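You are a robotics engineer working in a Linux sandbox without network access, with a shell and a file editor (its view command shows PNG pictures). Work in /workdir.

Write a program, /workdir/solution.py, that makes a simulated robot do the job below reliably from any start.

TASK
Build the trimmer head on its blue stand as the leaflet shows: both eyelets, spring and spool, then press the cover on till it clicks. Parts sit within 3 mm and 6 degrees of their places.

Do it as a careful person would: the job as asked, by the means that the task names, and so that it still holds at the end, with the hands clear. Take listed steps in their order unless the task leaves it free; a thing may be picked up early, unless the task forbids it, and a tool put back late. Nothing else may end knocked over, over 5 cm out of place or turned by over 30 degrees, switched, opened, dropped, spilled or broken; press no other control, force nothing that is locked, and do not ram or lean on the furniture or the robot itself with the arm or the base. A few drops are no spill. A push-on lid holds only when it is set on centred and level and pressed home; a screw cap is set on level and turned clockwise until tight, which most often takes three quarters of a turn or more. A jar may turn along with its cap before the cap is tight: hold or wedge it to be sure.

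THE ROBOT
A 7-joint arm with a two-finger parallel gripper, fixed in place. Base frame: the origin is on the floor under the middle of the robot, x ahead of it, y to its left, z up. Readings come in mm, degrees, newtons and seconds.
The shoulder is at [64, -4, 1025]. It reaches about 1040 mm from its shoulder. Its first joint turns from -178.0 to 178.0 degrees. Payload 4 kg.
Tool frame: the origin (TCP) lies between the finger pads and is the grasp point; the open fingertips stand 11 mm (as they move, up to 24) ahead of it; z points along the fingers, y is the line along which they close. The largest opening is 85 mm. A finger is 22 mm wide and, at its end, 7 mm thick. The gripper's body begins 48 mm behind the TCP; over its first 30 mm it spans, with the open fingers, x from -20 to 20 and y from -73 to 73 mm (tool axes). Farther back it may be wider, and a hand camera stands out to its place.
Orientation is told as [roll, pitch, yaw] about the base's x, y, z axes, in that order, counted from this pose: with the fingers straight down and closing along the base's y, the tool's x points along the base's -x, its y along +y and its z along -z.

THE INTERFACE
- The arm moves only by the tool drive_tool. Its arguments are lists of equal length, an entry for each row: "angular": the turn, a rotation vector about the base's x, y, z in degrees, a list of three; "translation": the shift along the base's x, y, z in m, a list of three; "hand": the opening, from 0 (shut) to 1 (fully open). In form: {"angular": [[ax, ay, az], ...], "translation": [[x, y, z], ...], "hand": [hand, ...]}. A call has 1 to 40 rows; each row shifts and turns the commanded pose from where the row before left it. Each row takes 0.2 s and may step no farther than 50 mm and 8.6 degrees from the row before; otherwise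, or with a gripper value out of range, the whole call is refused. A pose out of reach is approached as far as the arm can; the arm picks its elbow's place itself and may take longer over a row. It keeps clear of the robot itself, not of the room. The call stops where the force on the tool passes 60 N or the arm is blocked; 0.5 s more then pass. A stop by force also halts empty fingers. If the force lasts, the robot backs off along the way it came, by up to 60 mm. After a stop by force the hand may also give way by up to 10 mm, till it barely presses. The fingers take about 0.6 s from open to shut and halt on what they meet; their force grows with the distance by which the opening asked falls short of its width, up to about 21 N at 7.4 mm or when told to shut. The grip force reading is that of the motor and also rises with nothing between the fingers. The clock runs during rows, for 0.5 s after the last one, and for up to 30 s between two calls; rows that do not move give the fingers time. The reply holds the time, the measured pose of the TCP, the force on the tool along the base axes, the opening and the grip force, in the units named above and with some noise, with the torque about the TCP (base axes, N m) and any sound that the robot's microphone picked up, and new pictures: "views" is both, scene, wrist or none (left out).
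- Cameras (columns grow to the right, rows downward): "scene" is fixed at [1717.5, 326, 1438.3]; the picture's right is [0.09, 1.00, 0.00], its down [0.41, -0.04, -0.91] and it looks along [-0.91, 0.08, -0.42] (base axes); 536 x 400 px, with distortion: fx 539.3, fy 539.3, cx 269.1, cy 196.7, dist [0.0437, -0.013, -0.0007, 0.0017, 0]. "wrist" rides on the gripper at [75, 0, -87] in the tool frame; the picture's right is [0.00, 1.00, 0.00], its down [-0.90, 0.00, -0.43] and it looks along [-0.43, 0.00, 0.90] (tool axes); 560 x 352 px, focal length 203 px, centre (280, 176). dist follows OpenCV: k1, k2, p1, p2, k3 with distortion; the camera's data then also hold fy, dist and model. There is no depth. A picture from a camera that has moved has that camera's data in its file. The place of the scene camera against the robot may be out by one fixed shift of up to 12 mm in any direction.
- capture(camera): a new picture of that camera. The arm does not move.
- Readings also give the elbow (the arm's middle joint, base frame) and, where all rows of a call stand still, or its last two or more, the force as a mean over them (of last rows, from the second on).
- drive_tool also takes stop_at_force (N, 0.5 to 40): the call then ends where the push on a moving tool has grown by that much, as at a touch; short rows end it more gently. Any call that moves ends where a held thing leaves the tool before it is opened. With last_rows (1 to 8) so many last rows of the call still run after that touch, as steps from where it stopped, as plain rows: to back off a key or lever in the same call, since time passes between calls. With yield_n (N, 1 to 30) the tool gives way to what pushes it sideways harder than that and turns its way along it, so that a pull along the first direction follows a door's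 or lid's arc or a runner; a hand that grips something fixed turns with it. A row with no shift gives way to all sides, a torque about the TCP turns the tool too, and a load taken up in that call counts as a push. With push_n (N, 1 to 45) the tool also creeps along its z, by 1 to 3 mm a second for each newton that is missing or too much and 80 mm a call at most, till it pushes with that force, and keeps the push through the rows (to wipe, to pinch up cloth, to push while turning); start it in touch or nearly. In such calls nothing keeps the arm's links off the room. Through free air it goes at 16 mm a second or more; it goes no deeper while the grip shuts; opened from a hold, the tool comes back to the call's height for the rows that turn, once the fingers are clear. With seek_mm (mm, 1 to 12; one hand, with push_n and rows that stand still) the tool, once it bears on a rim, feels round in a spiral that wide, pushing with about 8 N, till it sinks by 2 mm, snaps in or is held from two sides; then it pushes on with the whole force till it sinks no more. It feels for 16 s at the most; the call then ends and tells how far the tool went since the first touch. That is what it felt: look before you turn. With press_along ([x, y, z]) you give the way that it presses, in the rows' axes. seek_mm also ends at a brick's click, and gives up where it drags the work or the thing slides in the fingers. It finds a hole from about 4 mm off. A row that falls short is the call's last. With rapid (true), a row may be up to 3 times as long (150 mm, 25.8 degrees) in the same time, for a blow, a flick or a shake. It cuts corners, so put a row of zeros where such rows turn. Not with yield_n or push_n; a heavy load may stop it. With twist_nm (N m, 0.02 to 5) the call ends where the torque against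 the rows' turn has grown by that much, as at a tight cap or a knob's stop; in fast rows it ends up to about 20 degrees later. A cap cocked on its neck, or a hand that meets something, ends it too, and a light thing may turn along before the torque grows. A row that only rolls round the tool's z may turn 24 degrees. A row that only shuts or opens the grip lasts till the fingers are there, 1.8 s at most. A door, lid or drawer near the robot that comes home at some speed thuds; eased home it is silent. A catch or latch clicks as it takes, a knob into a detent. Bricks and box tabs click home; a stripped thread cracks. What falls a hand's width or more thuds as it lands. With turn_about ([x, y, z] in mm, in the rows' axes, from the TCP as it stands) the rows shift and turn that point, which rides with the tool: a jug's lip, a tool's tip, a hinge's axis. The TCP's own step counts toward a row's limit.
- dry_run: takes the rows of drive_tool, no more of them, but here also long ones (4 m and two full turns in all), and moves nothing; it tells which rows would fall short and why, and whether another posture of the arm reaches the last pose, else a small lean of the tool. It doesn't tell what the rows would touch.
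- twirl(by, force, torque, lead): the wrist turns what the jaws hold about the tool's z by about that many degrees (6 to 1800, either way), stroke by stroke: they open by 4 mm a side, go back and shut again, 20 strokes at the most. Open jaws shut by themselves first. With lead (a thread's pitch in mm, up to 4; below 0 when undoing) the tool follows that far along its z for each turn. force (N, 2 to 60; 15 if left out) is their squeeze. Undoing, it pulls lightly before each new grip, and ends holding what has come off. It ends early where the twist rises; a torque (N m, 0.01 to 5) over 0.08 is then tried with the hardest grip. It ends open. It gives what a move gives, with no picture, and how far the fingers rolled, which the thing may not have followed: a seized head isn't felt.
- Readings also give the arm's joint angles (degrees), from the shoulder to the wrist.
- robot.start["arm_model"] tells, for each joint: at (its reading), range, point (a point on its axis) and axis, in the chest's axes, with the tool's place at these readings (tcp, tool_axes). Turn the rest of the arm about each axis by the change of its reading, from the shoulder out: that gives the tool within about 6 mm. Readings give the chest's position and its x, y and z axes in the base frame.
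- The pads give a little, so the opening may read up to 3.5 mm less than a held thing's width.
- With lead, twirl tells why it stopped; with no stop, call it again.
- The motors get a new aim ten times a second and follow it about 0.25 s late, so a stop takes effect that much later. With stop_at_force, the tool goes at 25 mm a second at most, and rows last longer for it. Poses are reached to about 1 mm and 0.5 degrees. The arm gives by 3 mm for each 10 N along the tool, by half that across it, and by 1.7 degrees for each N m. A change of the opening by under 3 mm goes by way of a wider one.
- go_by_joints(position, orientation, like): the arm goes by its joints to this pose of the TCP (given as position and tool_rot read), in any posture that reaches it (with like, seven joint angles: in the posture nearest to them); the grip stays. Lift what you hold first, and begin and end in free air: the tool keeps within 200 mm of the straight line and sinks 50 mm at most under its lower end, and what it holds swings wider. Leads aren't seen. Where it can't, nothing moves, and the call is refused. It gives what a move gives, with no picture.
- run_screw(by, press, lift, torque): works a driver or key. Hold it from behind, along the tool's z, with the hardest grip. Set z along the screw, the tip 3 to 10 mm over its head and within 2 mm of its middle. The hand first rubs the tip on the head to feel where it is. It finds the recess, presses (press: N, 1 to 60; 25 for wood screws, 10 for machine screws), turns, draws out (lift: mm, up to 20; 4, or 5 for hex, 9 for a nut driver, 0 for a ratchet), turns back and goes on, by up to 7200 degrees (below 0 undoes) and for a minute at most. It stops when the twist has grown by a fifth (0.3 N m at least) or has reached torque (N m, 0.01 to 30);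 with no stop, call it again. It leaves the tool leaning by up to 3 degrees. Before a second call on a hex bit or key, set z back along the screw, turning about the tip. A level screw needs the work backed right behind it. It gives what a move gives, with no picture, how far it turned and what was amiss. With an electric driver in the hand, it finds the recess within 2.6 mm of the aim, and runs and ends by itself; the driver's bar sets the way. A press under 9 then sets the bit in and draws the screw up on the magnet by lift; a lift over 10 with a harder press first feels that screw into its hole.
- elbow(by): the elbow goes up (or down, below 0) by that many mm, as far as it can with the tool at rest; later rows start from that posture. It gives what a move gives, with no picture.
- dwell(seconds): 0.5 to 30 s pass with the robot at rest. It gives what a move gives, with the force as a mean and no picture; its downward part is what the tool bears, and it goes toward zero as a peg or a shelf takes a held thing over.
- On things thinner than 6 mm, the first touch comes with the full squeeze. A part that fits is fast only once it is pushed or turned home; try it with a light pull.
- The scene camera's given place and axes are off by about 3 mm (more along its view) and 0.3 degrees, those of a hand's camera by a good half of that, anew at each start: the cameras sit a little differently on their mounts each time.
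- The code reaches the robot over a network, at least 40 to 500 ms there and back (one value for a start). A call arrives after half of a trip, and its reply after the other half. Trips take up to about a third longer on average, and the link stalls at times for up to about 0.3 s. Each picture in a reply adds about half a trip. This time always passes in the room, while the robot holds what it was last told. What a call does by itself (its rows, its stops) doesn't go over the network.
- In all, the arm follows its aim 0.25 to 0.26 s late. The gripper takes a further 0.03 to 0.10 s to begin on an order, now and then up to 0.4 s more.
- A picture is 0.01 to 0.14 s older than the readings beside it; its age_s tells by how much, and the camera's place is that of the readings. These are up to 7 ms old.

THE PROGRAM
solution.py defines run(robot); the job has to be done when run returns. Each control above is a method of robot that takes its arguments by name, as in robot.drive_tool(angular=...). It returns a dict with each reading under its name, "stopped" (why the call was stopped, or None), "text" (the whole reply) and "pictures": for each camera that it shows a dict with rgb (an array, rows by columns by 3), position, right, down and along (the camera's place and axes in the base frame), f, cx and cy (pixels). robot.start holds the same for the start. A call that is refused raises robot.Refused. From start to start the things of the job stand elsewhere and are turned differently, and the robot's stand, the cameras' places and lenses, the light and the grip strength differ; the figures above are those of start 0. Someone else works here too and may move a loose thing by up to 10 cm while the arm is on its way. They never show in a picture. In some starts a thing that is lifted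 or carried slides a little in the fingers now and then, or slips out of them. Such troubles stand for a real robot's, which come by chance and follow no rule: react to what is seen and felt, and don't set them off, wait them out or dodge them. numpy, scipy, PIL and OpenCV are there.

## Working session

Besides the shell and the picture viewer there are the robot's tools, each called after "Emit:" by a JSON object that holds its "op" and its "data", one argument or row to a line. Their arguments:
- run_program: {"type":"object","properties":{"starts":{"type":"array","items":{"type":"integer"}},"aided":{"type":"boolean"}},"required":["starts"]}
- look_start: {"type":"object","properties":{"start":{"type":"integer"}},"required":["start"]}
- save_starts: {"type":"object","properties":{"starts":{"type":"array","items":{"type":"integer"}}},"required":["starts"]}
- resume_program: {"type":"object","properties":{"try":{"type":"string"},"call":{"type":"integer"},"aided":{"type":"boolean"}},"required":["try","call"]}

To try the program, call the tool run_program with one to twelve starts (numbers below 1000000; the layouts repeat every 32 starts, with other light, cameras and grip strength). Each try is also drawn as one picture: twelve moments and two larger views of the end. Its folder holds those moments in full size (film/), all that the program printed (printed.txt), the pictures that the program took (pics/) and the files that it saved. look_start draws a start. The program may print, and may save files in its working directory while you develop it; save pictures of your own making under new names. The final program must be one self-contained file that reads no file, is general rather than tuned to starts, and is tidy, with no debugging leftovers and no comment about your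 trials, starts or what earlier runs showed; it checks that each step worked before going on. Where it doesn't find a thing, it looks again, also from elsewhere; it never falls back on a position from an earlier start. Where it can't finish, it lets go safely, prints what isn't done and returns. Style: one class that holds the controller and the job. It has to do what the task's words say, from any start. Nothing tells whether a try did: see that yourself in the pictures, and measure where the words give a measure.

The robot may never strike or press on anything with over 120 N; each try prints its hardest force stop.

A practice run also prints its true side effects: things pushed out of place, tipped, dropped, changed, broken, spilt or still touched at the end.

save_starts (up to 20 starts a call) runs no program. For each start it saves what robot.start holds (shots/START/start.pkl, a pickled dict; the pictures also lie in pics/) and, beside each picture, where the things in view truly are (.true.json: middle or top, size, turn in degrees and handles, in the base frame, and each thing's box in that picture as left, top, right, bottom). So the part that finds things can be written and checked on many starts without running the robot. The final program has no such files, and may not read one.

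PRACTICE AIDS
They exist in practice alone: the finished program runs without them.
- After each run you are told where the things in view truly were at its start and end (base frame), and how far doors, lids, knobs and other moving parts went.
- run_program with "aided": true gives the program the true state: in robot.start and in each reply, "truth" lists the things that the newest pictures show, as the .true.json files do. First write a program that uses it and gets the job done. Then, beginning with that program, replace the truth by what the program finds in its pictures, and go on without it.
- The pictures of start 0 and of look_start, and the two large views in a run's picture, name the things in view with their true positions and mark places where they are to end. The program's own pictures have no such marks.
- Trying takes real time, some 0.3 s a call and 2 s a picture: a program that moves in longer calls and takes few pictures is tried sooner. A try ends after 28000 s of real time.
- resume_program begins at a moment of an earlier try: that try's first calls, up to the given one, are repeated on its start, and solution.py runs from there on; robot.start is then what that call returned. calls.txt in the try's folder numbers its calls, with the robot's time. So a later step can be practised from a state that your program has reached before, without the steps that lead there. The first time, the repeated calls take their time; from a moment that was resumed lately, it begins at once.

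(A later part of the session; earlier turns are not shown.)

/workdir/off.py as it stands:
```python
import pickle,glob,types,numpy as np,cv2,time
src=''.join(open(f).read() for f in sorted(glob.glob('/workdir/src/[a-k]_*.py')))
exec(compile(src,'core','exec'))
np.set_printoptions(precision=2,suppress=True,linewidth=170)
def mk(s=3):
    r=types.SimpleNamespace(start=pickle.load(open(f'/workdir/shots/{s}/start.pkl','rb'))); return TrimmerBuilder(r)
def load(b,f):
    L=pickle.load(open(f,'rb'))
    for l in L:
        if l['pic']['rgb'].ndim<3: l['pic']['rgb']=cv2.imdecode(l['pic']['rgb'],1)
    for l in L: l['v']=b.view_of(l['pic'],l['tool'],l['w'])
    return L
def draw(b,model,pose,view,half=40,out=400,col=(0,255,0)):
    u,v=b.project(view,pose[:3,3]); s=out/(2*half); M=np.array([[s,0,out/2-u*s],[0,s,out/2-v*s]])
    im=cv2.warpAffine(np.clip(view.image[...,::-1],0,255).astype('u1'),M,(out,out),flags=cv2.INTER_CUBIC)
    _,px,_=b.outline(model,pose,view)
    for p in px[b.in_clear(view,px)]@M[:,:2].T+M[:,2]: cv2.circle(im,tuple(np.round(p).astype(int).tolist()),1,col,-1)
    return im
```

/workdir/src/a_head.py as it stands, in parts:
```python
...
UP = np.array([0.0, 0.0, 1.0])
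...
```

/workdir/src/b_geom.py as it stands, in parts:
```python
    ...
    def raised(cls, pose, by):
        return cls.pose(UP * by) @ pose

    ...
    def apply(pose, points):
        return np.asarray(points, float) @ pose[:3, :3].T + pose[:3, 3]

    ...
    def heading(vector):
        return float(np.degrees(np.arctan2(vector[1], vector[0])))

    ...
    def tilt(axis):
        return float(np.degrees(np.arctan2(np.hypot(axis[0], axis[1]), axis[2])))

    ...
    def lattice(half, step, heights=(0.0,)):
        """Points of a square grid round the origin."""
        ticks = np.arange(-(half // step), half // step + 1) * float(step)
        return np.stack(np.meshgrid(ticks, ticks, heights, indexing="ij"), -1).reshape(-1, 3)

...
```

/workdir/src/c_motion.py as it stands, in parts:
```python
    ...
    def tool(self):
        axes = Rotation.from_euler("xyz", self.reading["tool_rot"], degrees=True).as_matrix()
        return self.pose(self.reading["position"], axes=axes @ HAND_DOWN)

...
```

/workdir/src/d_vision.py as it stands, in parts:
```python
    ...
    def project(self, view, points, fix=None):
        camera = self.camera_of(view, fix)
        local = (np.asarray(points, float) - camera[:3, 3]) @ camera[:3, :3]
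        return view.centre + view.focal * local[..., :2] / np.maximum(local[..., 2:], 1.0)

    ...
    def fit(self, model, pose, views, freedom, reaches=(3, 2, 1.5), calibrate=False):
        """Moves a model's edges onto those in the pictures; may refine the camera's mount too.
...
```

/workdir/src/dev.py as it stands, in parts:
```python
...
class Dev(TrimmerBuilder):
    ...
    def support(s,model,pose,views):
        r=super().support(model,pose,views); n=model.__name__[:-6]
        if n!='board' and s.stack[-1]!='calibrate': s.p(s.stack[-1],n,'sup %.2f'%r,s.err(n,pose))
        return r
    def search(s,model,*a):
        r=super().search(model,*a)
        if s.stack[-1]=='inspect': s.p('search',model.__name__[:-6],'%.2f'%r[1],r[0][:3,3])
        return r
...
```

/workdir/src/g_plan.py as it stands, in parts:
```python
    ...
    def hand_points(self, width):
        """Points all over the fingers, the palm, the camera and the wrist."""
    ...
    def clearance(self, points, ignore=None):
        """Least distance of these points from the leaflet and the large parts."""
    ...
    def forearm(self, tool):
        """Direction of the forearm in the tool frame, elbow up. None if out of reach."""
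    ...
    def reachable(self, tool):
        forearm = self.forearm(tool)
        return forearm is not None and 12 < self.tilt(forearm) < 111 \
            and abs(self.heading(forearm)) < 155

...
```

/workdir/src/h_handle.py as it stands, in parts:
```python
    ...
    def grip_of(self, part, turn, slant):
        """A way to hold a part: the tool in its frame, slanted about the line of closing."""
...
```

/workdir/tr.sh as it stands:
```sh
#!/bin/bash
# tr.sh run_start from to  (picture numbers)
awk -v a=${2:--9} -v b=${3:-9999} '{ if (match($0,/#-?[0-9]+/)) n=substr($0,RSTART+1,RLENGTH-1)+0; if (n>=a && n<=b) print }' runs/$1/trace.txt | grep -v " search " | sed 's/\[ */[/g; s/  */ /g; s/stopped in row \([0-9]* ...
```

```bash
cd /workdir && ./tr.sh 013_start5 31 38 | grep -v "seated\|press\|inspect housing" | cut -c1-135 | head -30; echo; for s in 13 14 10; do ./tr.sh 013_start$s 20 | grep -B14 -m1 "does not go in" | grep -v "seated\|press\|inspect housing\|tabs" | cut -c1-135; echo; done
```

```text
#31 c118 inspect spring sup 0.90 [921.4 48.4 826.1] y0.0 t0.0 ERR [0.4 0.4 4.1] yaw 66.0 tilt0
#31 c118 take spring slant 32 turn 180 True [921.4 48.4 826.1] y0.0 t0.0 ERR [0.4 0.4 4.1] yaw 66.0 tilt0
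#32 c121 take spring sup 1.00 [921.4 48.5 827.6] y0.0 t0.0 ERR [0.4 0.5 5.6] yaw 66.0 tilt0
#32 c136 held w 21.4 [5.7 0. 15.2]
#32 c136 insert
#33 c141 check_hover housing sup 0.85 [561.1 307.1 882.4] y-41.4 t0.0 ERR [0.1 0.1 0.4] yaw 0.6 tilt0
#33 c141 hover w 21.4 [5.7 0. 15.2] [561.7 307.8 927.3] y18.5 t0.1 ERR [0.7 -0.2 5.3] yaw 66.5 tilt1
#33 c147 stop [549.8 303.6 882.3] F [0.2, 0.0, 0.4] w 21.4 touch r21
#33 c148 stop [549.8 302.2 882.4] F [1.0, -0.5, 1.1] w 21.4 touch r5
#33 c151 stop [551.4 303.3 882.1] F [-0.3, 0.7, 1.5] w 21.4 touch r4
#33 c152 stop [551.2 303.5 882. ] F [-0.4, -0.2, 0.5] w 21.4 touch r5
#33 c155 stop [547.1 302.3 882.1] F [-0.2, 0.0, 1.1] w 21.4 touch r5
#33 c156 stop [546.9 302.5 882. ] F [-0.2, 0.7, 0.3] w 21.4 touch r5
#33 c160 stop [547.7 304.9 882.3] F [0.2, -1.8, 0.5] w 21.4 touch r4
#33 c161 stop [548.6 305.4 882.1] F [-0.2, -1.3, -0.1] w 21.4 touch r4
#33 c167 stop [549.7 301.3 882. ] F [-0.1, 0.3, 1.0] w 21.4 touch r4
#33 c168 stop [550.7 300.9 882.1] F [0.9, 0.1, 0.8] w 21.4 touch r5
Setback: the spring does not go in.
#33 c170 set_down
#33 c174 stop [909.1 47.8 837.2] F [-0.6, -0.2, 0.5] w 21.4 touch r13
#33 c174 release [921.9 47.8 827.3] y-0.0 t0.1 ERR [0.9 -0.2 5.3] yaw 69.0 tilt1 F [-0.6, -0.2, 0.5] rel [442.2 43.8 -55.1]
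#36 c187 inspect spring sup 0.96 [921.2 48.7 829.1] y-0.0 t0.1 ERR [0.2 0.7 7.1] yaw 69.0 tilt0
#36 c187 take spring slant 32 turn -165 True [921.2 48.7 829.1] y-0.0 t0.1 ERR [0.2 0.7 7.1] yaw 69.0 tilt0
#37 c190 take spring sup 1.00 [921.3 48.7 830.7] y-0.0 t0.1 ERR [0.3 0.7 8.7] yaw 69.0 tilt0
Setback: the fingers did not close on the spring.
#38 c205 look_round

#40 c175 inspect spool sup 0.92 [632.2 114.1 864.3] y0.0 t0.4 ERR [1.2 0.3 -1.2] yaw 48.0 tilt0
#40 c175 take spool slant 0 turn -165 True [632.2 114.1 864.3] y0.0 t0.4 ERR [1.2 0.3 -1.2] yaw 48.0 tilt0
#41 c178 take spool sup 0.90 [632.1 114.1 864.4] y-0.0 t0.4 ERR [1.1 0.3 -1.1] yaw 48.0 tilt0
#41 c183 held w 44.2 [-0.1 0. 0.5]
#41 c183 insert
#42 c187 check_hover spool sup 0.79 [490.1 280.4 967.8] y17.7 t0.3 ERR [1.1 0.3 -0.7] yaw 47.7 tilt0
#42 c187 check_hover housing sup 0.82 [490.4 281.1 882.4] y-42.5 t0.0 ERR [1.4 0.1 0.4] yaw 0.5 tilt0
#42 c187 hover w 44.2 [0.3 0.5 0.3] [490.1 280.4 967.8] y17.7 t0.3 ERR [1.1 0.3 -0.7] yaw 47.7 tilt0
#42 c192 stop [489.7 281.4 917.4] F [0.6, -0.1, -0.4] w 44.2 touch r19
#42 c200 stop [492.6 282.6 919.1] F [-3.5, 0.2, 0.6] w 44.2 touch r3
#42 c205 stop [487.2 280.1 922. ] F [1.1, 0.8, -1.3] w 44.2 touch r3
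#42 c215 stop [490.1 282.4 924.8] F [-0.4, -0.4, -1.0] w 44.2 touch r3
#42 c225 stop [489.7 280.1 928. ] F [-0.8, 0.8, -0.4] w 44.2 touch r3
Setback: the spool does not go in.

#52 c230 check_hover cover sup 0.95 [509.4 236.2 942.8] y-37.6 t4.2 ERR [0.6 -0.3 -0.2] yaw 14.4 tilt4
#52 c230 check_hover housing sup 0.30 [511. 236.7 882.3] y-37.8 t0.0 ERR [1. -0.3 0.3] yaw 0.2 tilt0
#52 c230 hover w 56.0 [-2.2 0.8 13.2] [509.4 236.2 942.8] y-37.6 t4.2 ERR [0.6 -0.3 -0.2] yaw 14.4 tilt4
#55 c243 check_hover cover sup 0.96 [512.2 235.9 943.6] y-38.4 t0.1 ERR [1.2 -0.1 0.6] yaw 14.6 tilt0
#55 c243 check_hover housing sup 0.50 [511. 236.7 882.3] y-38.2 t0.0 ERR [1. -0.3 0.3] yaw -0.2 tilt0
#55 c243 hover w 56.0 [-2. 1.2 13. ] [512.2 235.9 943.6] y-38.4 t0.1 ERR [1.2 -0.1 0.6] yaw 14.6 tilt0
#55 c245 stop [508.7 236.4 931.5] F [-1.2, 0.1, 0.4] w 56.0 touch r10
#55 c251 stop [507.9 236.4 931.5] F [-0.4, 0.1, 1.5] w 56.0 touch r4
#55 c259 stop [508.6 237.1 931.6] F [-0.4, -1.1, 1.0] w 56.0 touch r4
#55 c267 stop [508.5 237.1 931.5] F [-0.1, -0.4, 1.0] w 56.0 touch r4
#55 c273 stop [509.2 237.7 931.5] F [-0.6, -0.6, -0.9] w 56.0 touch r4
#55 c283 stop [508.2 236.2 931.7] F [0.4, -0.5, 1.2] w 56.0 touch r3
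#55 c290 stop [509.3 236.9 931.6] F [-1.2, 1.5, 0.6] w 56.0 touch r4
Setback: the cover does not go in.

#58 c245 take cover slant 8 turn -105 True [789.3 -47.9 839. ] y-71.1 t4.7 ERR [-0.8 -0. 0.1] yaw -1.1 tilt5
#59 c248 take cover sup 0.91 [789.4 -47.8 839. ] y-71.1 t4.7 ERR [-0.8 0. 0.1] yaw -1.1 tilt5
#59 c253 held w 56.3 [1.4 0. 9.8]
#59 c253 insert
#60 c257 check_hover cover sup 0.96 [484. 290.9 945.6] y-58.7 t0.5 ERR [-1.1 0. 0.6] yaw -1.7 tilt1
#60 c257 check_hover housing sup 0.68 [483.4 291.4 882.3] y-58.6 t0.0 ERR [-1.6 -0.6 0.3] yaw 0.4 tilt0
#60 c257 hover w 56.3 [1.1 -0.1 9.9] [484. 290.9 945.6] y-58.7 t0.5 ERR [-1.1 0. 0.6] yaw -1.7 tilt1
#60 c260 stop [480. 290.2 922.7] F [0.6, -1.0, -1.8] w 56.3 touch r11
#60 c270 stop [482.1 289.7 926. ] F [-0.1, -0.5, -0.7] w 56.0 touch r3
#60 c273 stop [480.5 290.4 922. ] F [-0.5, 1.4, -1.1] w 56.0 touch r6
#60 c283 stop [482.1 289.3 926. ] F [-1.1, -0.2, -0.1] w 56.4 touch r3
#60 c288 stop [480.9 290.7 926.6] F [0.5, -0.2, 0.4] w 56.4 touch r3
#60 c292 stop [480.8 290.8 926.8] F [-0.4, 0.0, -0.1] w 56.4 touch r3
#60 c298 stop [481.1 291.1 926.8] F [-0.1, 0.5, -0.1] w 56.4 touch r4
Setback: the cover does not go in.
```

```bash
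cd /workdir && cat > ins.py <<'E'
import sys,glob,re
for f in sorted(glob.glob(f'runs/{sys.argv[1]}_start*/trace.txt'),key=lambda f:int(re.findall(r'start(\d+)',f)[0])):
    out=[];cur=None
    for l in open(f):
        l=re.sub(r'\s+',' ',l.replace('[',' [ ').replace(']',' ] ')); w=l.split()
        if len(w)>3 and w[2]=='take' and 'slant' in w: name=w[3]; sl=w[5]
        if len(w)>2 and w[2]=='insert': cur=[name[:3]+'/'+sl]; zs=[]
        if cur and len(w)>2 and w[2]=='hover':
            e=w[w.index('ERR')+2:w.index('ERR')+5] if 'ERR' in w else ['?']; cur.append('e('+','.join(e)+(','+w[w.index('yaw')+1] if name in('cover','eyelet') and 'yaw' in w else '')+')')
        if cur and len(w)>2 and w[2]=='stop': zs.append((float(w[6]),'*' if 'snap' in l else ''))
        if cur and len(w)>2 and w[2]=='release' or cur and l.startswith('Setback'):
            z0=zs[-1][0] if zs else 0
            cur.append(' '.join('%.0f%s'%(z,s) for z,s in zs)+(' rel%s'%w[-2] if w[2]=='release' else ' FAIL')); out.append(' '.join(cur)); cur=None
    print(f.split('/')[1][4:],' | '.join(out))
E
python ins.py 013; ./tr.sh 013_start14 45 52 | grep tabs;  ./tr.sh 013_start8 26 30| grep -v seated | cut -c1-140; for s in 10 11; do ./tr.sh 013_start$s | grep -v seated| grep -B4 "Setback: the [ef]" | cut -c1-140; done
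```

```text
start0 eye/0 e(0.5,0.3,-0.8,0.5) 896 rel-0.4 | eye/16 e(-0.4,-0.3,2.2,0.4) 900 rel2.4 | spr/24 e(0.1,-0.1,4.1) 881 881 rel-10.9 | spo/0 e(0.4,0.9,-0.9) 910 rel28.7 | cov/8 e(-0.7,0.8,-0.3,0.6) 914* rel21.2
start3 eye/0 e(0.2,0.1,-0.7,-0.5) 914 914 912 rel-0.1 | eye/0 e(-0.6,-0.6,-1.3,-0.2) 910 rel-1.3
start4 eye/0 e(0.6,0.1,-0.7,0.0) 895 rel-0.5 | eye/0 e(-0.1,-0.1,-1.3,-0.5) 895 rel-0.6 | spr/0 e(0.,0.3,0.5) 876 rel-13.6 | spo/0 e(0.6,1.5,-2.4) 910 rel28.2 | cov/16 e(0.5,0.6,-0.4,0.1) 913* rel20.3
start5 eye/0 e(1.,0.2,3.5,0.3) 899 899 rel2.5 | eye/0 e(-0.2,-0.3,0.8,-0.5) 898 rel0.6 | spr/32 e(0.7,-0.2,5.3) 882 882 882 882 882 882 882 882 882 882 FAIL | spr/32 e(-0.5,-0.4,3.4) 881 881 rel-12. | spo/0 e(1.4,0.6,-1.2) 917 918 917 919 922 FAIL | spo/0 e(1.3,1.5,-0.6) 914 rel31.4 | cov/8 e(0.7,1.2,0.5,-3.1) 927 928 913* rel20.8
start6 eye/0 e(-0.4,0.4,0.3,0.7) 897 rel-0.7 | eye/0 e(-0.3,1.2,1.2,-0.4) 912 rel-0. | spr/0 e(0.1,-0.4,3.4) 879 879 rel-12.9 | spo/0 e(0.8,-0.5,-0.4) 911 rel28.2 | cov/0 e(0.8,-0.7,1.2,-0.5) 912* rel21.2
start7 
start8 eye/0 e(0.4,1.,-0.1,0.3) 896 rel-1.
start10 eye/0 e(-0.6,-0.1,-0.4,0.0) 895 rel-1.1 | eye/0 e(-1.4,-1.2,-1.,-0.2) 896 rel-1.1 | spr/0 e(-1.6,-0.7,1.6) 878 rel-13.4 | spo/0 e(-1.3,-0.8,-0.8) 909 rel28.4 | cov/8 e(-1.1,0.,0.6,-1.7) 923 926 922 926 927 927 927 FAIL | cov/8 e(-1.5,-0.9,0.7,-0.5) 912* 911 rel19.9
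start11 eye/0 e(-0.,0.3,-0.5,-0.5)  rel-1.6 | eye/0 e(1.,-0.6,0.1,-0.6) 896 rel0. | spr/0 e(-1.5,-0.9,1.1) 878 rel-13.6 | spo/8 e(-0.9,0.6,-1.4) 912 rel28.3 | cov/8 e(-1.2,-0.,0.,-0.8) 914 rel19.9
start12 eye/10 e(0.8,0.4,-0.3,-0.1)  rel-1. | eye/16 e(0.5,0.5,0.2,-0.0) 897 rel0. | spr/0 e(0.3,0.1,-2.)  rel-17.4 | spo/0 e(0.3,1.1,-0.9) 911 rel28.5 | cov/0 e(0.3,1.1,0.4,-0.1) 911* rel21.3
start13 eye/0 e(0.5,0.2,-0.2,0.2)  rel-1.1 | eye/0 e(-0.5,0.1,-0.2,0.4) 896 rel-0.5 | spr/8 e(0.5,0.8,1.5) 879 rel-13.8 | spo/0 e(1.1,0.3,-0.7) 917 919 922 925 928 FAIL | spo/0 e(1.8,0.,-0.9) 910 rel28.2 | cov/16 e(0.7,-0.,-0.,0.0) 917* rel21.
start14 eye/0 e(0.3,0.3,-0.5,-0.3) 914 914 911 rel-0.7 | eye/0 e(0.9,1.2,0.6,0.2) 914 914 896 rel-0.2 | spr/0 e(1.,0.5,1.5) 878 rel-13.6 | spo/0 e(1.2,-0.1,-1.4) 911 rel28.3 | cov/24 e(1.3,-0.6,0.6,9.2) e(0.6,-0.3,-0.2,14.4) e(1.2,-0.1,0.6,14.6) 932 932 932 932 932 932 932 FAIL | cov/16 e(1.,-0.2,0.2,4.6) 929 923 927 923 927 927 927 FAIL | cov/16 e(1.5,-0.3,0.5,4.0) 928 914* rel20.9
#46 c202 tabs -44.0 0.91
#47 c204 tabs -44.0 0.92
#26 c88 inspect eyelet sup 0.94 [343. 379.1 819.1] y64.8 t0.0 ERR [1. 1.1 1.1] yaw -0.2 tilt0
#26 c88 move_aside
#27 c90 take eyelet slant 8 turn 90 False [343. 379.1 819.1] y64.8 t0.0 ERR [1. 1.1 1.1] yaw -0.2 tilt0
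#28 c95 take eyelet sup 0.75 [342.8 379.1 817.9] y64.8 t0.0 ERR [0.8 1.1 -0.1] yaw -0.2 tilt0
#28 c101 held w 10.0 [1.5 0. 15.6]
#28 c101 set_down
#28 c106 stop [598. 129.6 836.7] F [-1.0, -0.3, 0.8] w 10.0 touch r11
#28 c106 release [600.6 132.2 821.5] y135.0 t0.2 ERR [0.6 0.1 -0.5] yaw 0.0 tilt0 F [-1.0, -0.3, 0.8] rel [317.9 -93.2 -61.1]
#29 c110 inspect eyelet sup 0.73 [601. 132.3 821. ] y133.6 t0.0 ERR [1. 0.3 -1. ] yaw -1.4 tilt0
#29 c110 move_aside
#12 c32 look_round
#21 c50 inspect eyelet sup 0.94 [679.4 18.5 820.8] y16.0 t0.0 ERR [-1.6 -0.5 -1.2] yaw 0.0 tilt0
#21 c50 take eyelet slant 0 turn 90 True [679.4 18.5 820.8] y16.0 t0.0 ERR [-1.6 -0.5 -1.2] yaw 0.0 tilt0
#22 c53 take eyelet sup 0.00 [679.4 18.4 821. ] y15.9 t0.0 ERR [-73.6 -0.6 -1. ] yaw -38.1 tilt0
Setback: the eyelet is no longer where it was.
#12 c33 look_round
#21 c51 inspect eyelet sup 0.98 [650.5 340.1 818.2] y118.3 t0.0 ERR [-1.5 0.1 0.2] yaw 0.3 tilt0
#21 c51 take eyelet slant 0 turn 90 True [650.5 340.1 818.2] y118.3 t0.0 ERR [-1.5 0.1 0.2] yaw 0.3 tilt0
#22 c54 take eyelet sup 0.82 [650.6 340. 817.3] y118.1 t0.0 ERR [-1.4 -0. -0.7] yaw 0.1 tilt0
Setback: the fingers did not close on the eyelet.
--
#27 c101 inspect housing sup 0.92 [528.5 426. 882.1] y53.6 t0.0 ERR [-1.5 0. 0.1] yaw 0.6 tilt0
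#28 c103 inspect eyelet sup 0.98 [559.9 247.8 818.2] y23.9 t0.0 ERR [-1.1 -0.2 0.2] yaw -0.1 tilt0
#28 c103 take eyelet slant 0 turn -90 True [559.9 247.8 818.2] y23.9 t0.0 ERR [-1.1 -0.2 0.2] yaw -0.1 tilt0
#29 c106 take eyelet sup 0.00 [559.9 247.9 817. ] y24.1 t0.0 ERR [65.9 -36.1 -1. ] yaw -1.9 tilt0
Setback: the eyelet is no longer where it was.
```

```bash
cd /workdir && ./tr.sh 013_start11 22 27 | grep -v seated| cut -c1-140; cat > t3.py <<'E'
from off import *
b=mk(8); L=load(b,'runs/013_start8/log.pkl'); l=L[29]
b.bench=l['bench']; b.board=l['board']
for p in (b.housing,b.spool,b.cover): p.pose=l['poses'][p.name]
print(b.board[:3,3],b.heading(b.board[:3,0]),b.housing.pose[:3,3], b.apply(np.linalg.inv(b.board),b.housing.pose[:3,3]))
for seat in b.eyelet.seats:
  for turn in (0,180):
    g=b.grip_of(b.eyelet,90,0); tool=b.housing.pose@seat@b.pose(yaw=turn)@g.tool
    pts=b.apply(tool,b.hand_points(22))
    print(tool[:3,3],b.reachable(tool),b.reachable(b.raised(tool,32)),b.heading(b.forearm(tool)),b.tilt(b.forearm(tool)),[b.clearance(pts+UP*r,b.housing) for r in (0,30,60)])
b=mk(7); L=load(b,'runs/013_start7/log.pkl')
print([ (k,l['name']) for k,l in enumerate(L[:27])])
V=[l['v'] for l in L[18:26]]; H=L[25]['poses']['housing']
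pose=b.fit(b.housing_edges,H,V,[3,3,6,0,0,3],(6,4,3,2,1.5),calibrate=True)
print(b.camera_fix,pose[:3,3],[round(b.support(b.housing_edges,pose,[v]),2) for v in V])
ims=[draw(b,b.housing_edges,pose,v,130,380) for v in V]
cv2.imwrite('v/a.png',np.vstack([np.hstack(ims[k:k+4]) for k in (0,4)]))
E
python t3.py
```

```text
#22 c54 take eyelet sup 0.82 [650.6 340. 817.3] y118.1 t0.0 ERR [-1.4 -0. -0.7] yaw 0.1 tilt0
Setback: the fingers did not close on the eyelet.
#23 c69 inspect eyelet sup 0.98 [647.9 343.1 816.8] y118.3 t0.0 ERR [-1.1 0.1 -1.2] yaw 0.3 tilt0
#23 c69 take eyelet slant 0 turn 90 True [647.9 343.1 816.8] y118.3 t0.0 ERR [-1.1 0.1 -1.2] yaw 0.3 tilt0
#24 c72 take eyelet sup 0.83 [647.8 343.1 817.3] y118.5 t0.0 ERR [-1.2 0.1 -0.7] yaw 0.5 tilt0
#24 c75 stop [647.4 343.7 835.4] F [0.2, -0.4, 1.4] w 25.6 touch r5
#24 c78 held w 10.0 [0.4 0. 18.5]
#24 c78 insert
#25 c82 check_hover housing sup 0.90 [528.5 426. 882.1] y53.5 t0.0 ERR [-1.5 0. 0.1] yaw 0.5 tilt0
#25 c82 hover w 10.0 [0.4 0. 18.5] [559. 468.3 912.5] y53.5 t0.1 ERR [-0. 0.3 -0.5] yaw -0.5 tilt1
#25 c91 release [559.8 468.2 880.5] y53.4 t0.4 ERR [-0.1 1.2 -1.5] yaw -0.6 tilt2 F [0.2, -0.7, 2.7] rel [52.5 -0.1 -1.6]
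#27 c101 inspect housing sup 0.92 [528.5 426. 882.1] y53.6 t0.0 ERR [-1.5 0. 0.1] yaw 0.6 tilt0
[ 97.47 545.53 798.15] -47.45725460816366 [440.93 422.41 882.51] [322.94 169.8   84.36]
[477.8  385.74 896.61] False False -177.56411762503168 65.49409002930196 [np.float64(94.05516182506906), np.float64(97.91759511020359), np.float64(97.91759511020359)]
[477.8  385.74 896.61] True True 2.4358823749683043 65.49409002930196 [np.float64(94.05516182506906), np.float64(97.91759511020359), np.float64(97.91759511020359)]
[404.06 459.08 896.61] False False 172.00124033320805 66.1515608313372 [np.float64(-5.9746489220040075), np.float64(-5.9746489220040075), np.float64(-5.9746489220040075)]
[404.06 459.08 896.61] True True -7.998759666791961 66.1515608313372 [np.float64(-5.9746489220040075), np.float64(-5.9746489220040075), np.float64(-5.9746489220040075)]
[(0, 'top/survey'), (1, 'top/survey'), (2, 'top/survey'), (3, 'top/survey'), (4, 'top/survey'), (5, 'top/calibrate/inspect'), (6, 'top/calibrate/look_round'), (7, 'top/calibrate/look_round'), (8, 'top/calibrate/look_round'), (9, 'top/calibrate/look_round'), (10, 'top/calibrate/inspect'), (11, 'top/calibrate/inspect'), (12, 'top/calibrate/survey'), (13, 'top/calibrate/survey'), (14, 'top/calibrate/survey'), (15, 'top/calibrate/survey'), (16, 'top/calibrate/survey'), (17, 'top/calibrate/survey'), (18, 'top/calibrate/inspect'), (19, 'top/calibrate/inspect'), (20, 'top/calibrate'), (21, 'top/calibrate'), (22, 'top/calibrate'), (23, 'top/calibrate'), (24, 'top/calibrate'), (25, 'top/calibrate'), (26, 'top/calibrate/inspect')]
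[ 0.46 -6.51  3.68 -0.44  0.02 -0.07] [558.57 350.46 873.79] [np.float64(0.88), np.float64(0.81), np.float64(0.81), np.float64(0.35), np.float64(0.88), np.float64(0.37), np.float64(0.86), np.float64(0.24)]
```

View /workdir/v/a.png

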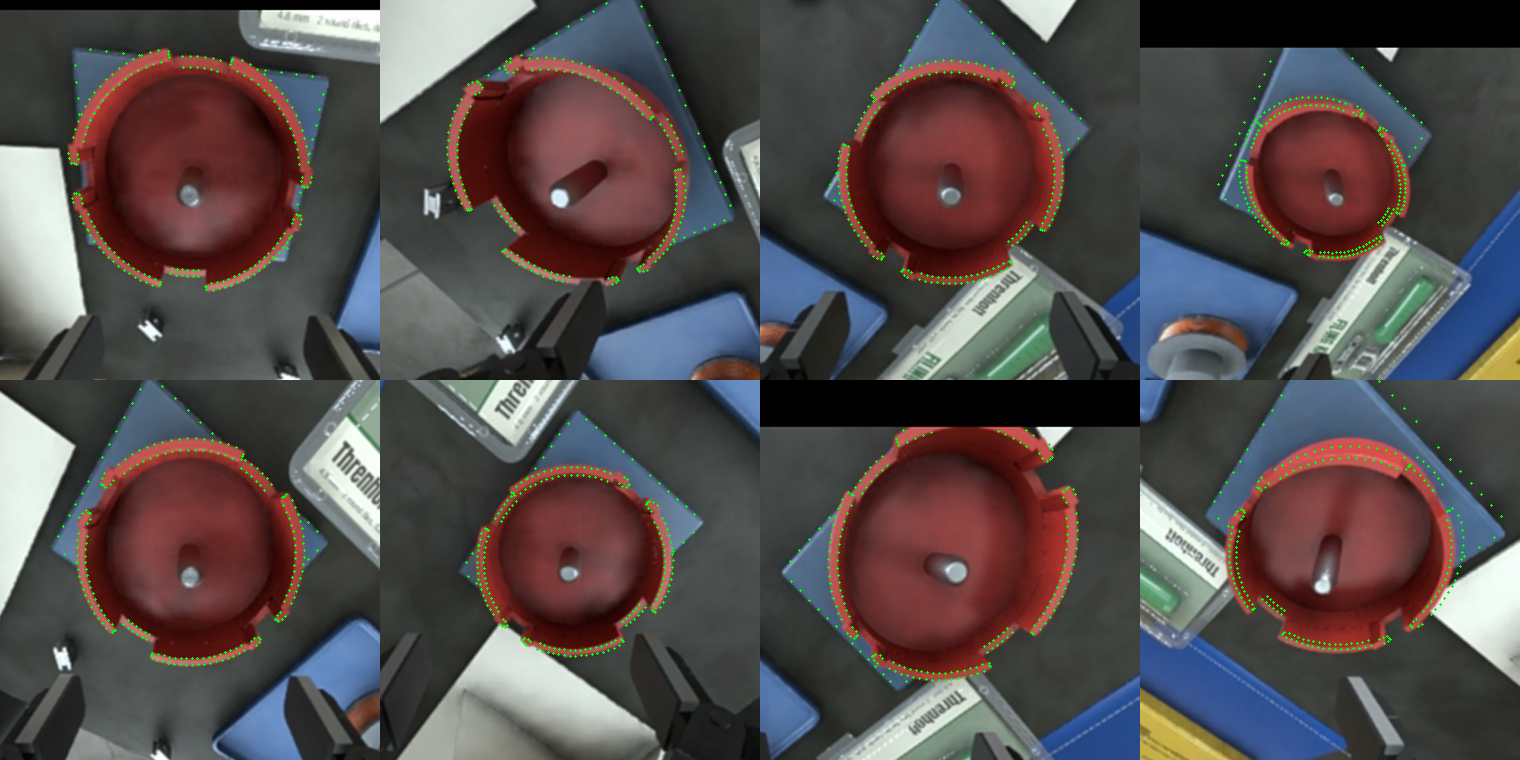

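```bash
cd /workdir && cat > t3.py <<'E'
from off import *
b=mk(7); L=load(b,'runs/013_start7/log.pkl')
V=[l['v'] for l in L[18:26]]; H=L[25]['poses']['housing']
print(H[:3,3])
for v in V:
    q,sc=b.search(b.housing_edges,[H],b.lattice(6,1,(-9,-6,-3,0,3,6)),[v])
    q=b.fit(b.housing_edges,q,[v],[3,3,6,1,1,3],(3,2,1.5))
    print(q[:3,3],q[:3,2]*57.3,'%.2f %.2f'%(sc,b.support(b.housing_edges,q,[v])),v.camera[:3,2],v.focal)
for fix in ([0,0,0],[0,0,3],[0,0,-3],[0,3,0],[0,-3,0]):
  for dz in (0,3):
    b.camera_fix=np.r_[fix,0,0,0.]
    pose=b.fit(b.housing_edges,b.raised(H,dz),V,[3,3,6,0,0,3],(6,4,3,2,1.5),calibrate=True)
    print(fix,b.camera_fix,pose[:3,3],np.array([b.support(b.housing_edges,pose,[v]) for v in V]))
E
python t3.py; grep -h " cal " runs/013*/trace.txt | cut -c1-130
```

```text
[556.02 348.28 880.29]
[555.81 348.36 879.8 ] [-1.1   0.09 57.29] 0.87 0.93 [-0.28 -0.32 -0.9 ] 202.7
[559.03 347.34 879.84] [-0.41 -0.55 57.3 ] 0.86 0.88 [ 0.13 -0.41 -0.9 ] 202.7
[561.64 349.65 879.85] [ 0.41 -0.52 57.3 ] 0.82 0.94 [ 0.43 -0.07 -0.9 ] 202.7
[562.06 350.32 880.6 ] [ 0.22 -0.42 57.3 ] 0.80 0.85 [ 0.69  0.15 -0.71] 202.7
[557.26 347.24 880.05] [-0.23 -0.91 57.29] 0.87 0.93 [-0.07 -0.42 -0.9 ] 202.7
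[555.65 351.52 879.39] [-0.69  0.07 57.3 ] 0.81 0.87 [-0.26  0.18 -0.95] 202.7
[561.64 350.04 880.02] [-0.39  0.32 57.3 ] 0.82 0.91 [ 0.43 -0.   -0.9 ] 202.7
[559.91 354.13 881.26] [-0.09  0.24 57.3 ] 0.78 0.84 [ 0.37  0.59 -0.71] 202.7
[0, 0, 0] [ 0.46 -6.51  3.68 -0.44  0.02 -0.07] [558.57 350.46 873.79] [0.88 0.81 0.81 0.35 0.88 0.37 0.86 0.24]
[0, 0, 0] [ 0.39 -5.42  0.53 -0.58  0.06 -0.08] [558.58 350.47 877.22] [0.88 0.83 0.81 0.25 0.9  0.82 0.86 0.18]
[0, 0, 3] [ 0.13 -3.65  1.01 -0.43 -0.28  0.41] [557.2  349.55 877.35] [0.85 0.54 0.2  0.43 0.88 0.3  0.2  0.29]
[0, 0, 3] [ 2.15 -2.52  5.58  0.45 -0.44 -0.33] [557.45 350.44 876.52] [0.38 0.23 0.21 0.3  0.39 0.4  0.19 0.27]
[0, 0, -3] [ 0.75 -2.22 -3.62 -0.12 -0.12 -0.11] [558.44 350.51 882.11] [0.88 0.82 0.88 0.86 0.88 0.83 0.84 0.86]
[0, 0, -3] [ 0.77 -2.24 -3.61 -0.12 -0.12 -0.11] [558.45 350.51 882.1 ] [0.88 0.82 0.88 0.85 0.88 0.83 0.85 0.86]
[0, 3, 0] [ 2.3   0.72  5.29  0.87 -0.39 -0.07] [557.63 350.08 875.09] [0.22 0.3  0.33 0.32 0.28 0.42 0.38 0.25]
[0, 3, 0] [ 1.54  2.22  1.28  0.44 -0.39 -0.22] [557.24 349.05 881.99] [0.3  0.25 0.23 0.37 0.24 0.36 0.29 0.3 ]
[0, -3, 0] [ 0.76 -2.24 -3.6  -0.12 -0.12 -0.11] [558.45 350.51 882.08] [0.88 0.82 0.88 0.85 0.88 0.83 0.84 0.86]
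[0, -3, 0] [ 0.76 -2.24 -3.61 -0.12 -0.12 -0.11] [558.45 350.51 882.1 ] [0.88 0.82 0.87 0.85 0.88 0.83 0.84 0.86]
 #12 c31 cal [ 1.2 -1.3 -2.8 -0.1 -0.1 -0.1] [472.2 510.3 881.8] y-23.6 t0.0 ERR [-0.8  0.3 -0.2] yaw 0.4 tilt0 board True j [70.1
 #12 c32 cal [ 2.1 -1.1 -0.2 -0.1  0.   0. ] [483.5 291.2 882.3] y-58.9 t0.0 ERR [-1.5 -0.8  0.3] yaw 0.1 tilt0 board True j [54.8
 #12 c33 cal [ 0.6 -0.6  2.4 -0.1  0.1  0.1] [528.5 426.  882.1] y53.5 t0.0 ERR [-1.5  0.   0.1] yaw 0.5 tilt0 board True j [69.2,
 #12 c31 cal [ 0.6 -0.2 -1.  -0.2  0.2  0.1] [456.4 378.1 882.3] y-44.0 t0.0 ERR [0.4 1.1 0.3] yaw -0.0 tilt0 board True j [39.9, 
 #12 c31 cal [ 0.6  0.3 -0.  -0.2 -0.  -0.2] [490.4 281.1 882.4] y-42.6 t0.0 ERR [1.4 0.1 0.4] yaw 0.4 tilt0 board True j [58.0, 2
 #12 c31 cal [ 0.6 -0.5  1.4 -0.2  0.1 -0.1] [510.9 236.6 882.3] y-38.0 t0.0 ERR [ 0.9 -0.4  0.3] yaw -0.0 tilt0 board True j [39.
 #12 c31 cal [-0.3 -1.4  1.8 -0.2  0.1 -0. ] [524.6 367.6 881.9] y-40.3 t0.0 ERR [-0.4  0.6 -0.1] yaw -0.3 tilt0 board True j [58.
 #12 c31 cal [ 1.3 -0.7 -3.9 -0.2  0.1  0.1] [479.2 295.2 881.4] y62.9 t0.0 ERR [ 0.2  1.2 -0.6] yaw -0.1 tilt0 board True j [67.9
 #12 c31 cal [-0.2 -1.1 -0.9 -0.3  0.1 -0.3] [561.1 307.2 882.4] y-41.4 t0.0 ERR [0.1 0.2 0.4] yaw 0.6 tilt0 board True j [53.0, 3
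 #34 c77 cal [-1.8  0.1  2.4 -0.2 -0.   0.3] [378.8 295.5 882.9] y1.9 t0.0 ERR [ 0.8 -0.5  0.9] yaw -0.1 tilt0 board True j [42.3,
 #12 c31 cal [-0.   0.  -2.1  0.   0.1  0.1] [440.8 422.4 882.5] y-44.9 t0.0 ERR [0.8 0.4 0.5] yaw 0.1 tilt0 board True j [74.1, 3
```

```bash
cd /workdir && cat > t3.py <<'E'
from off import *
b=mk(8); L=load(b,'runs/013_start8/log.pkl')
ims=[]
for k in (3,4,6,8,10,11):
    v=L[k]['v']; im=np.clip(v.image[...,::-1],0,255).astype('u1').copy(); ims.append(im)
im=np.vstack([np.hstack(ims[k:k+2]) for k in (0,2,4)])
sc=cv2.imread('shots/8/pics/000_scene.png')[100:400,250:536]; sc=cv2.resize(sc,None,fx=1.6,fy=1.6)
pad=np.zeros((im.shape[0],sc.shape[1],3),'u1'); pad[:sc.shape[0]]=sc
cv2.imwrite('v/a.png',np.hstack([im,pad]))
E
python t3.py
```

```text
(no output)
```

View /workdir/v/a.png

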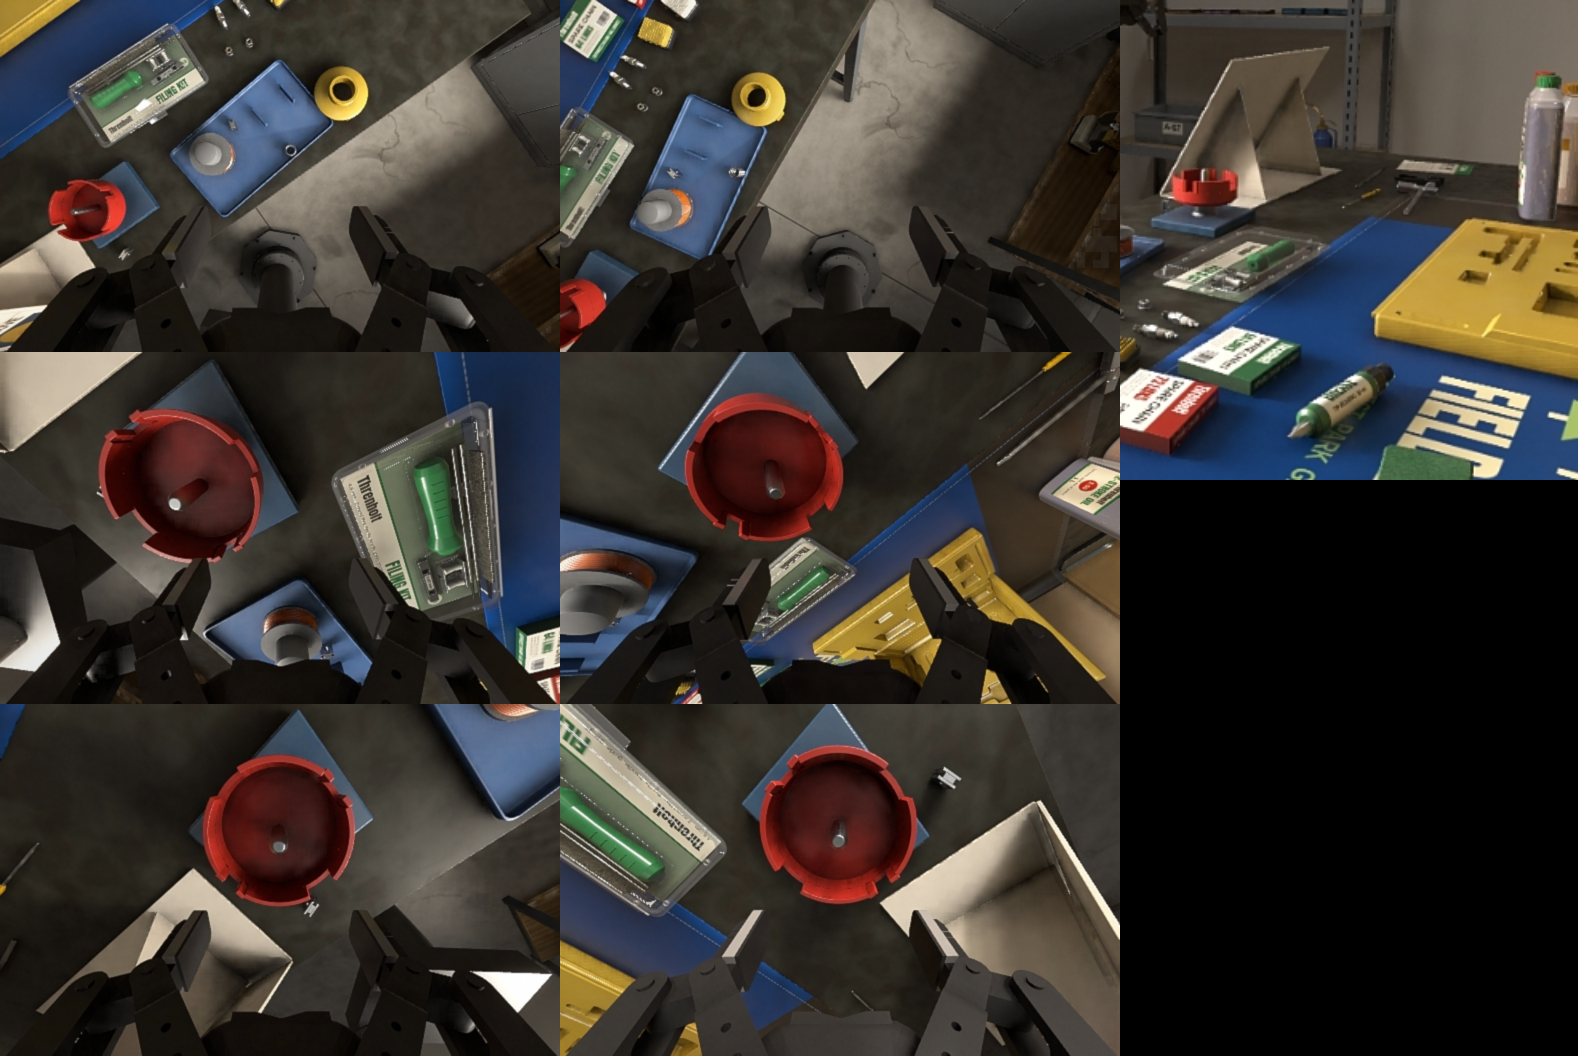

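```bash
cd /workdir && cat > t3.py <<'E'
from off import *
b=mk(8); L=load(b,'runs/013_start8/log.pkl'); B=L[29]['board']; b.camera_fix=L[29]['fix']
ims=[]
for k in (10,11):
    v=L[k]['v']; im=cv2.resize(np.clip(v.image[...,::-1],0,255).astype('u1'),None,fx=2,fy=2,interpolation=cv2.INTER_CUBIC)
    for x,c in ((210,(0,0,255)),(150,(0,255,0)),(126,(255,0,0)),(100,(0,255,255))):
        P=b.project(v,b.apply(B,[(x,0,2),(x,193,2),(x,115,200)]))*2+0.5
        cv2.polylines(im,[P.round().astype('i4')],True,c,1)
    ims.append(im[200:,:700] if k==10 else im[200:,420:])
cv2.imwrite('v/a.png',np.hstack(ims))
E
python t3.py
```

```text
(no output)
```

View /workdir/v/a.png

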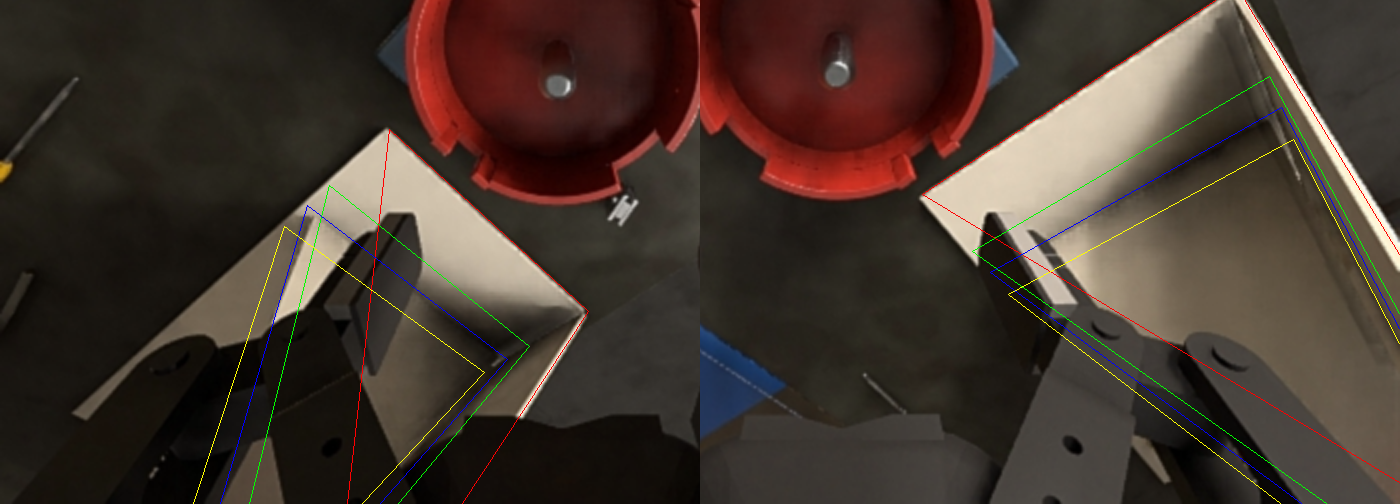

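```bash
cd /workdir && cat > t3.py <<'E'
from off import *
b=mk(11); L=load(b,'runs/013_start11/log.pkl'); b.camera_fix=L[29]['fix']
ims=[draw(b,b.eyelet_edges,L[22]['poses']['eyelet'],L[k]['v'],70,400) for k in (21,22,23,24)]
b=mk(3); L=load(b,'runs/013_start3/log.pkl'); b.camera_fix=L[29]['fix']
ims2=[cv2.resize(np.clip(L[k]['v'].image[:,104:456,::-1],0,255).astype('u1'),(400,400)) for k in (27,28,29,31)]
cv2.imwrite('v/a.png',np.vstack([np.hstack(ims),np.hstack(ims2)]))
E
python t3.py
```

```text
(no output)
```

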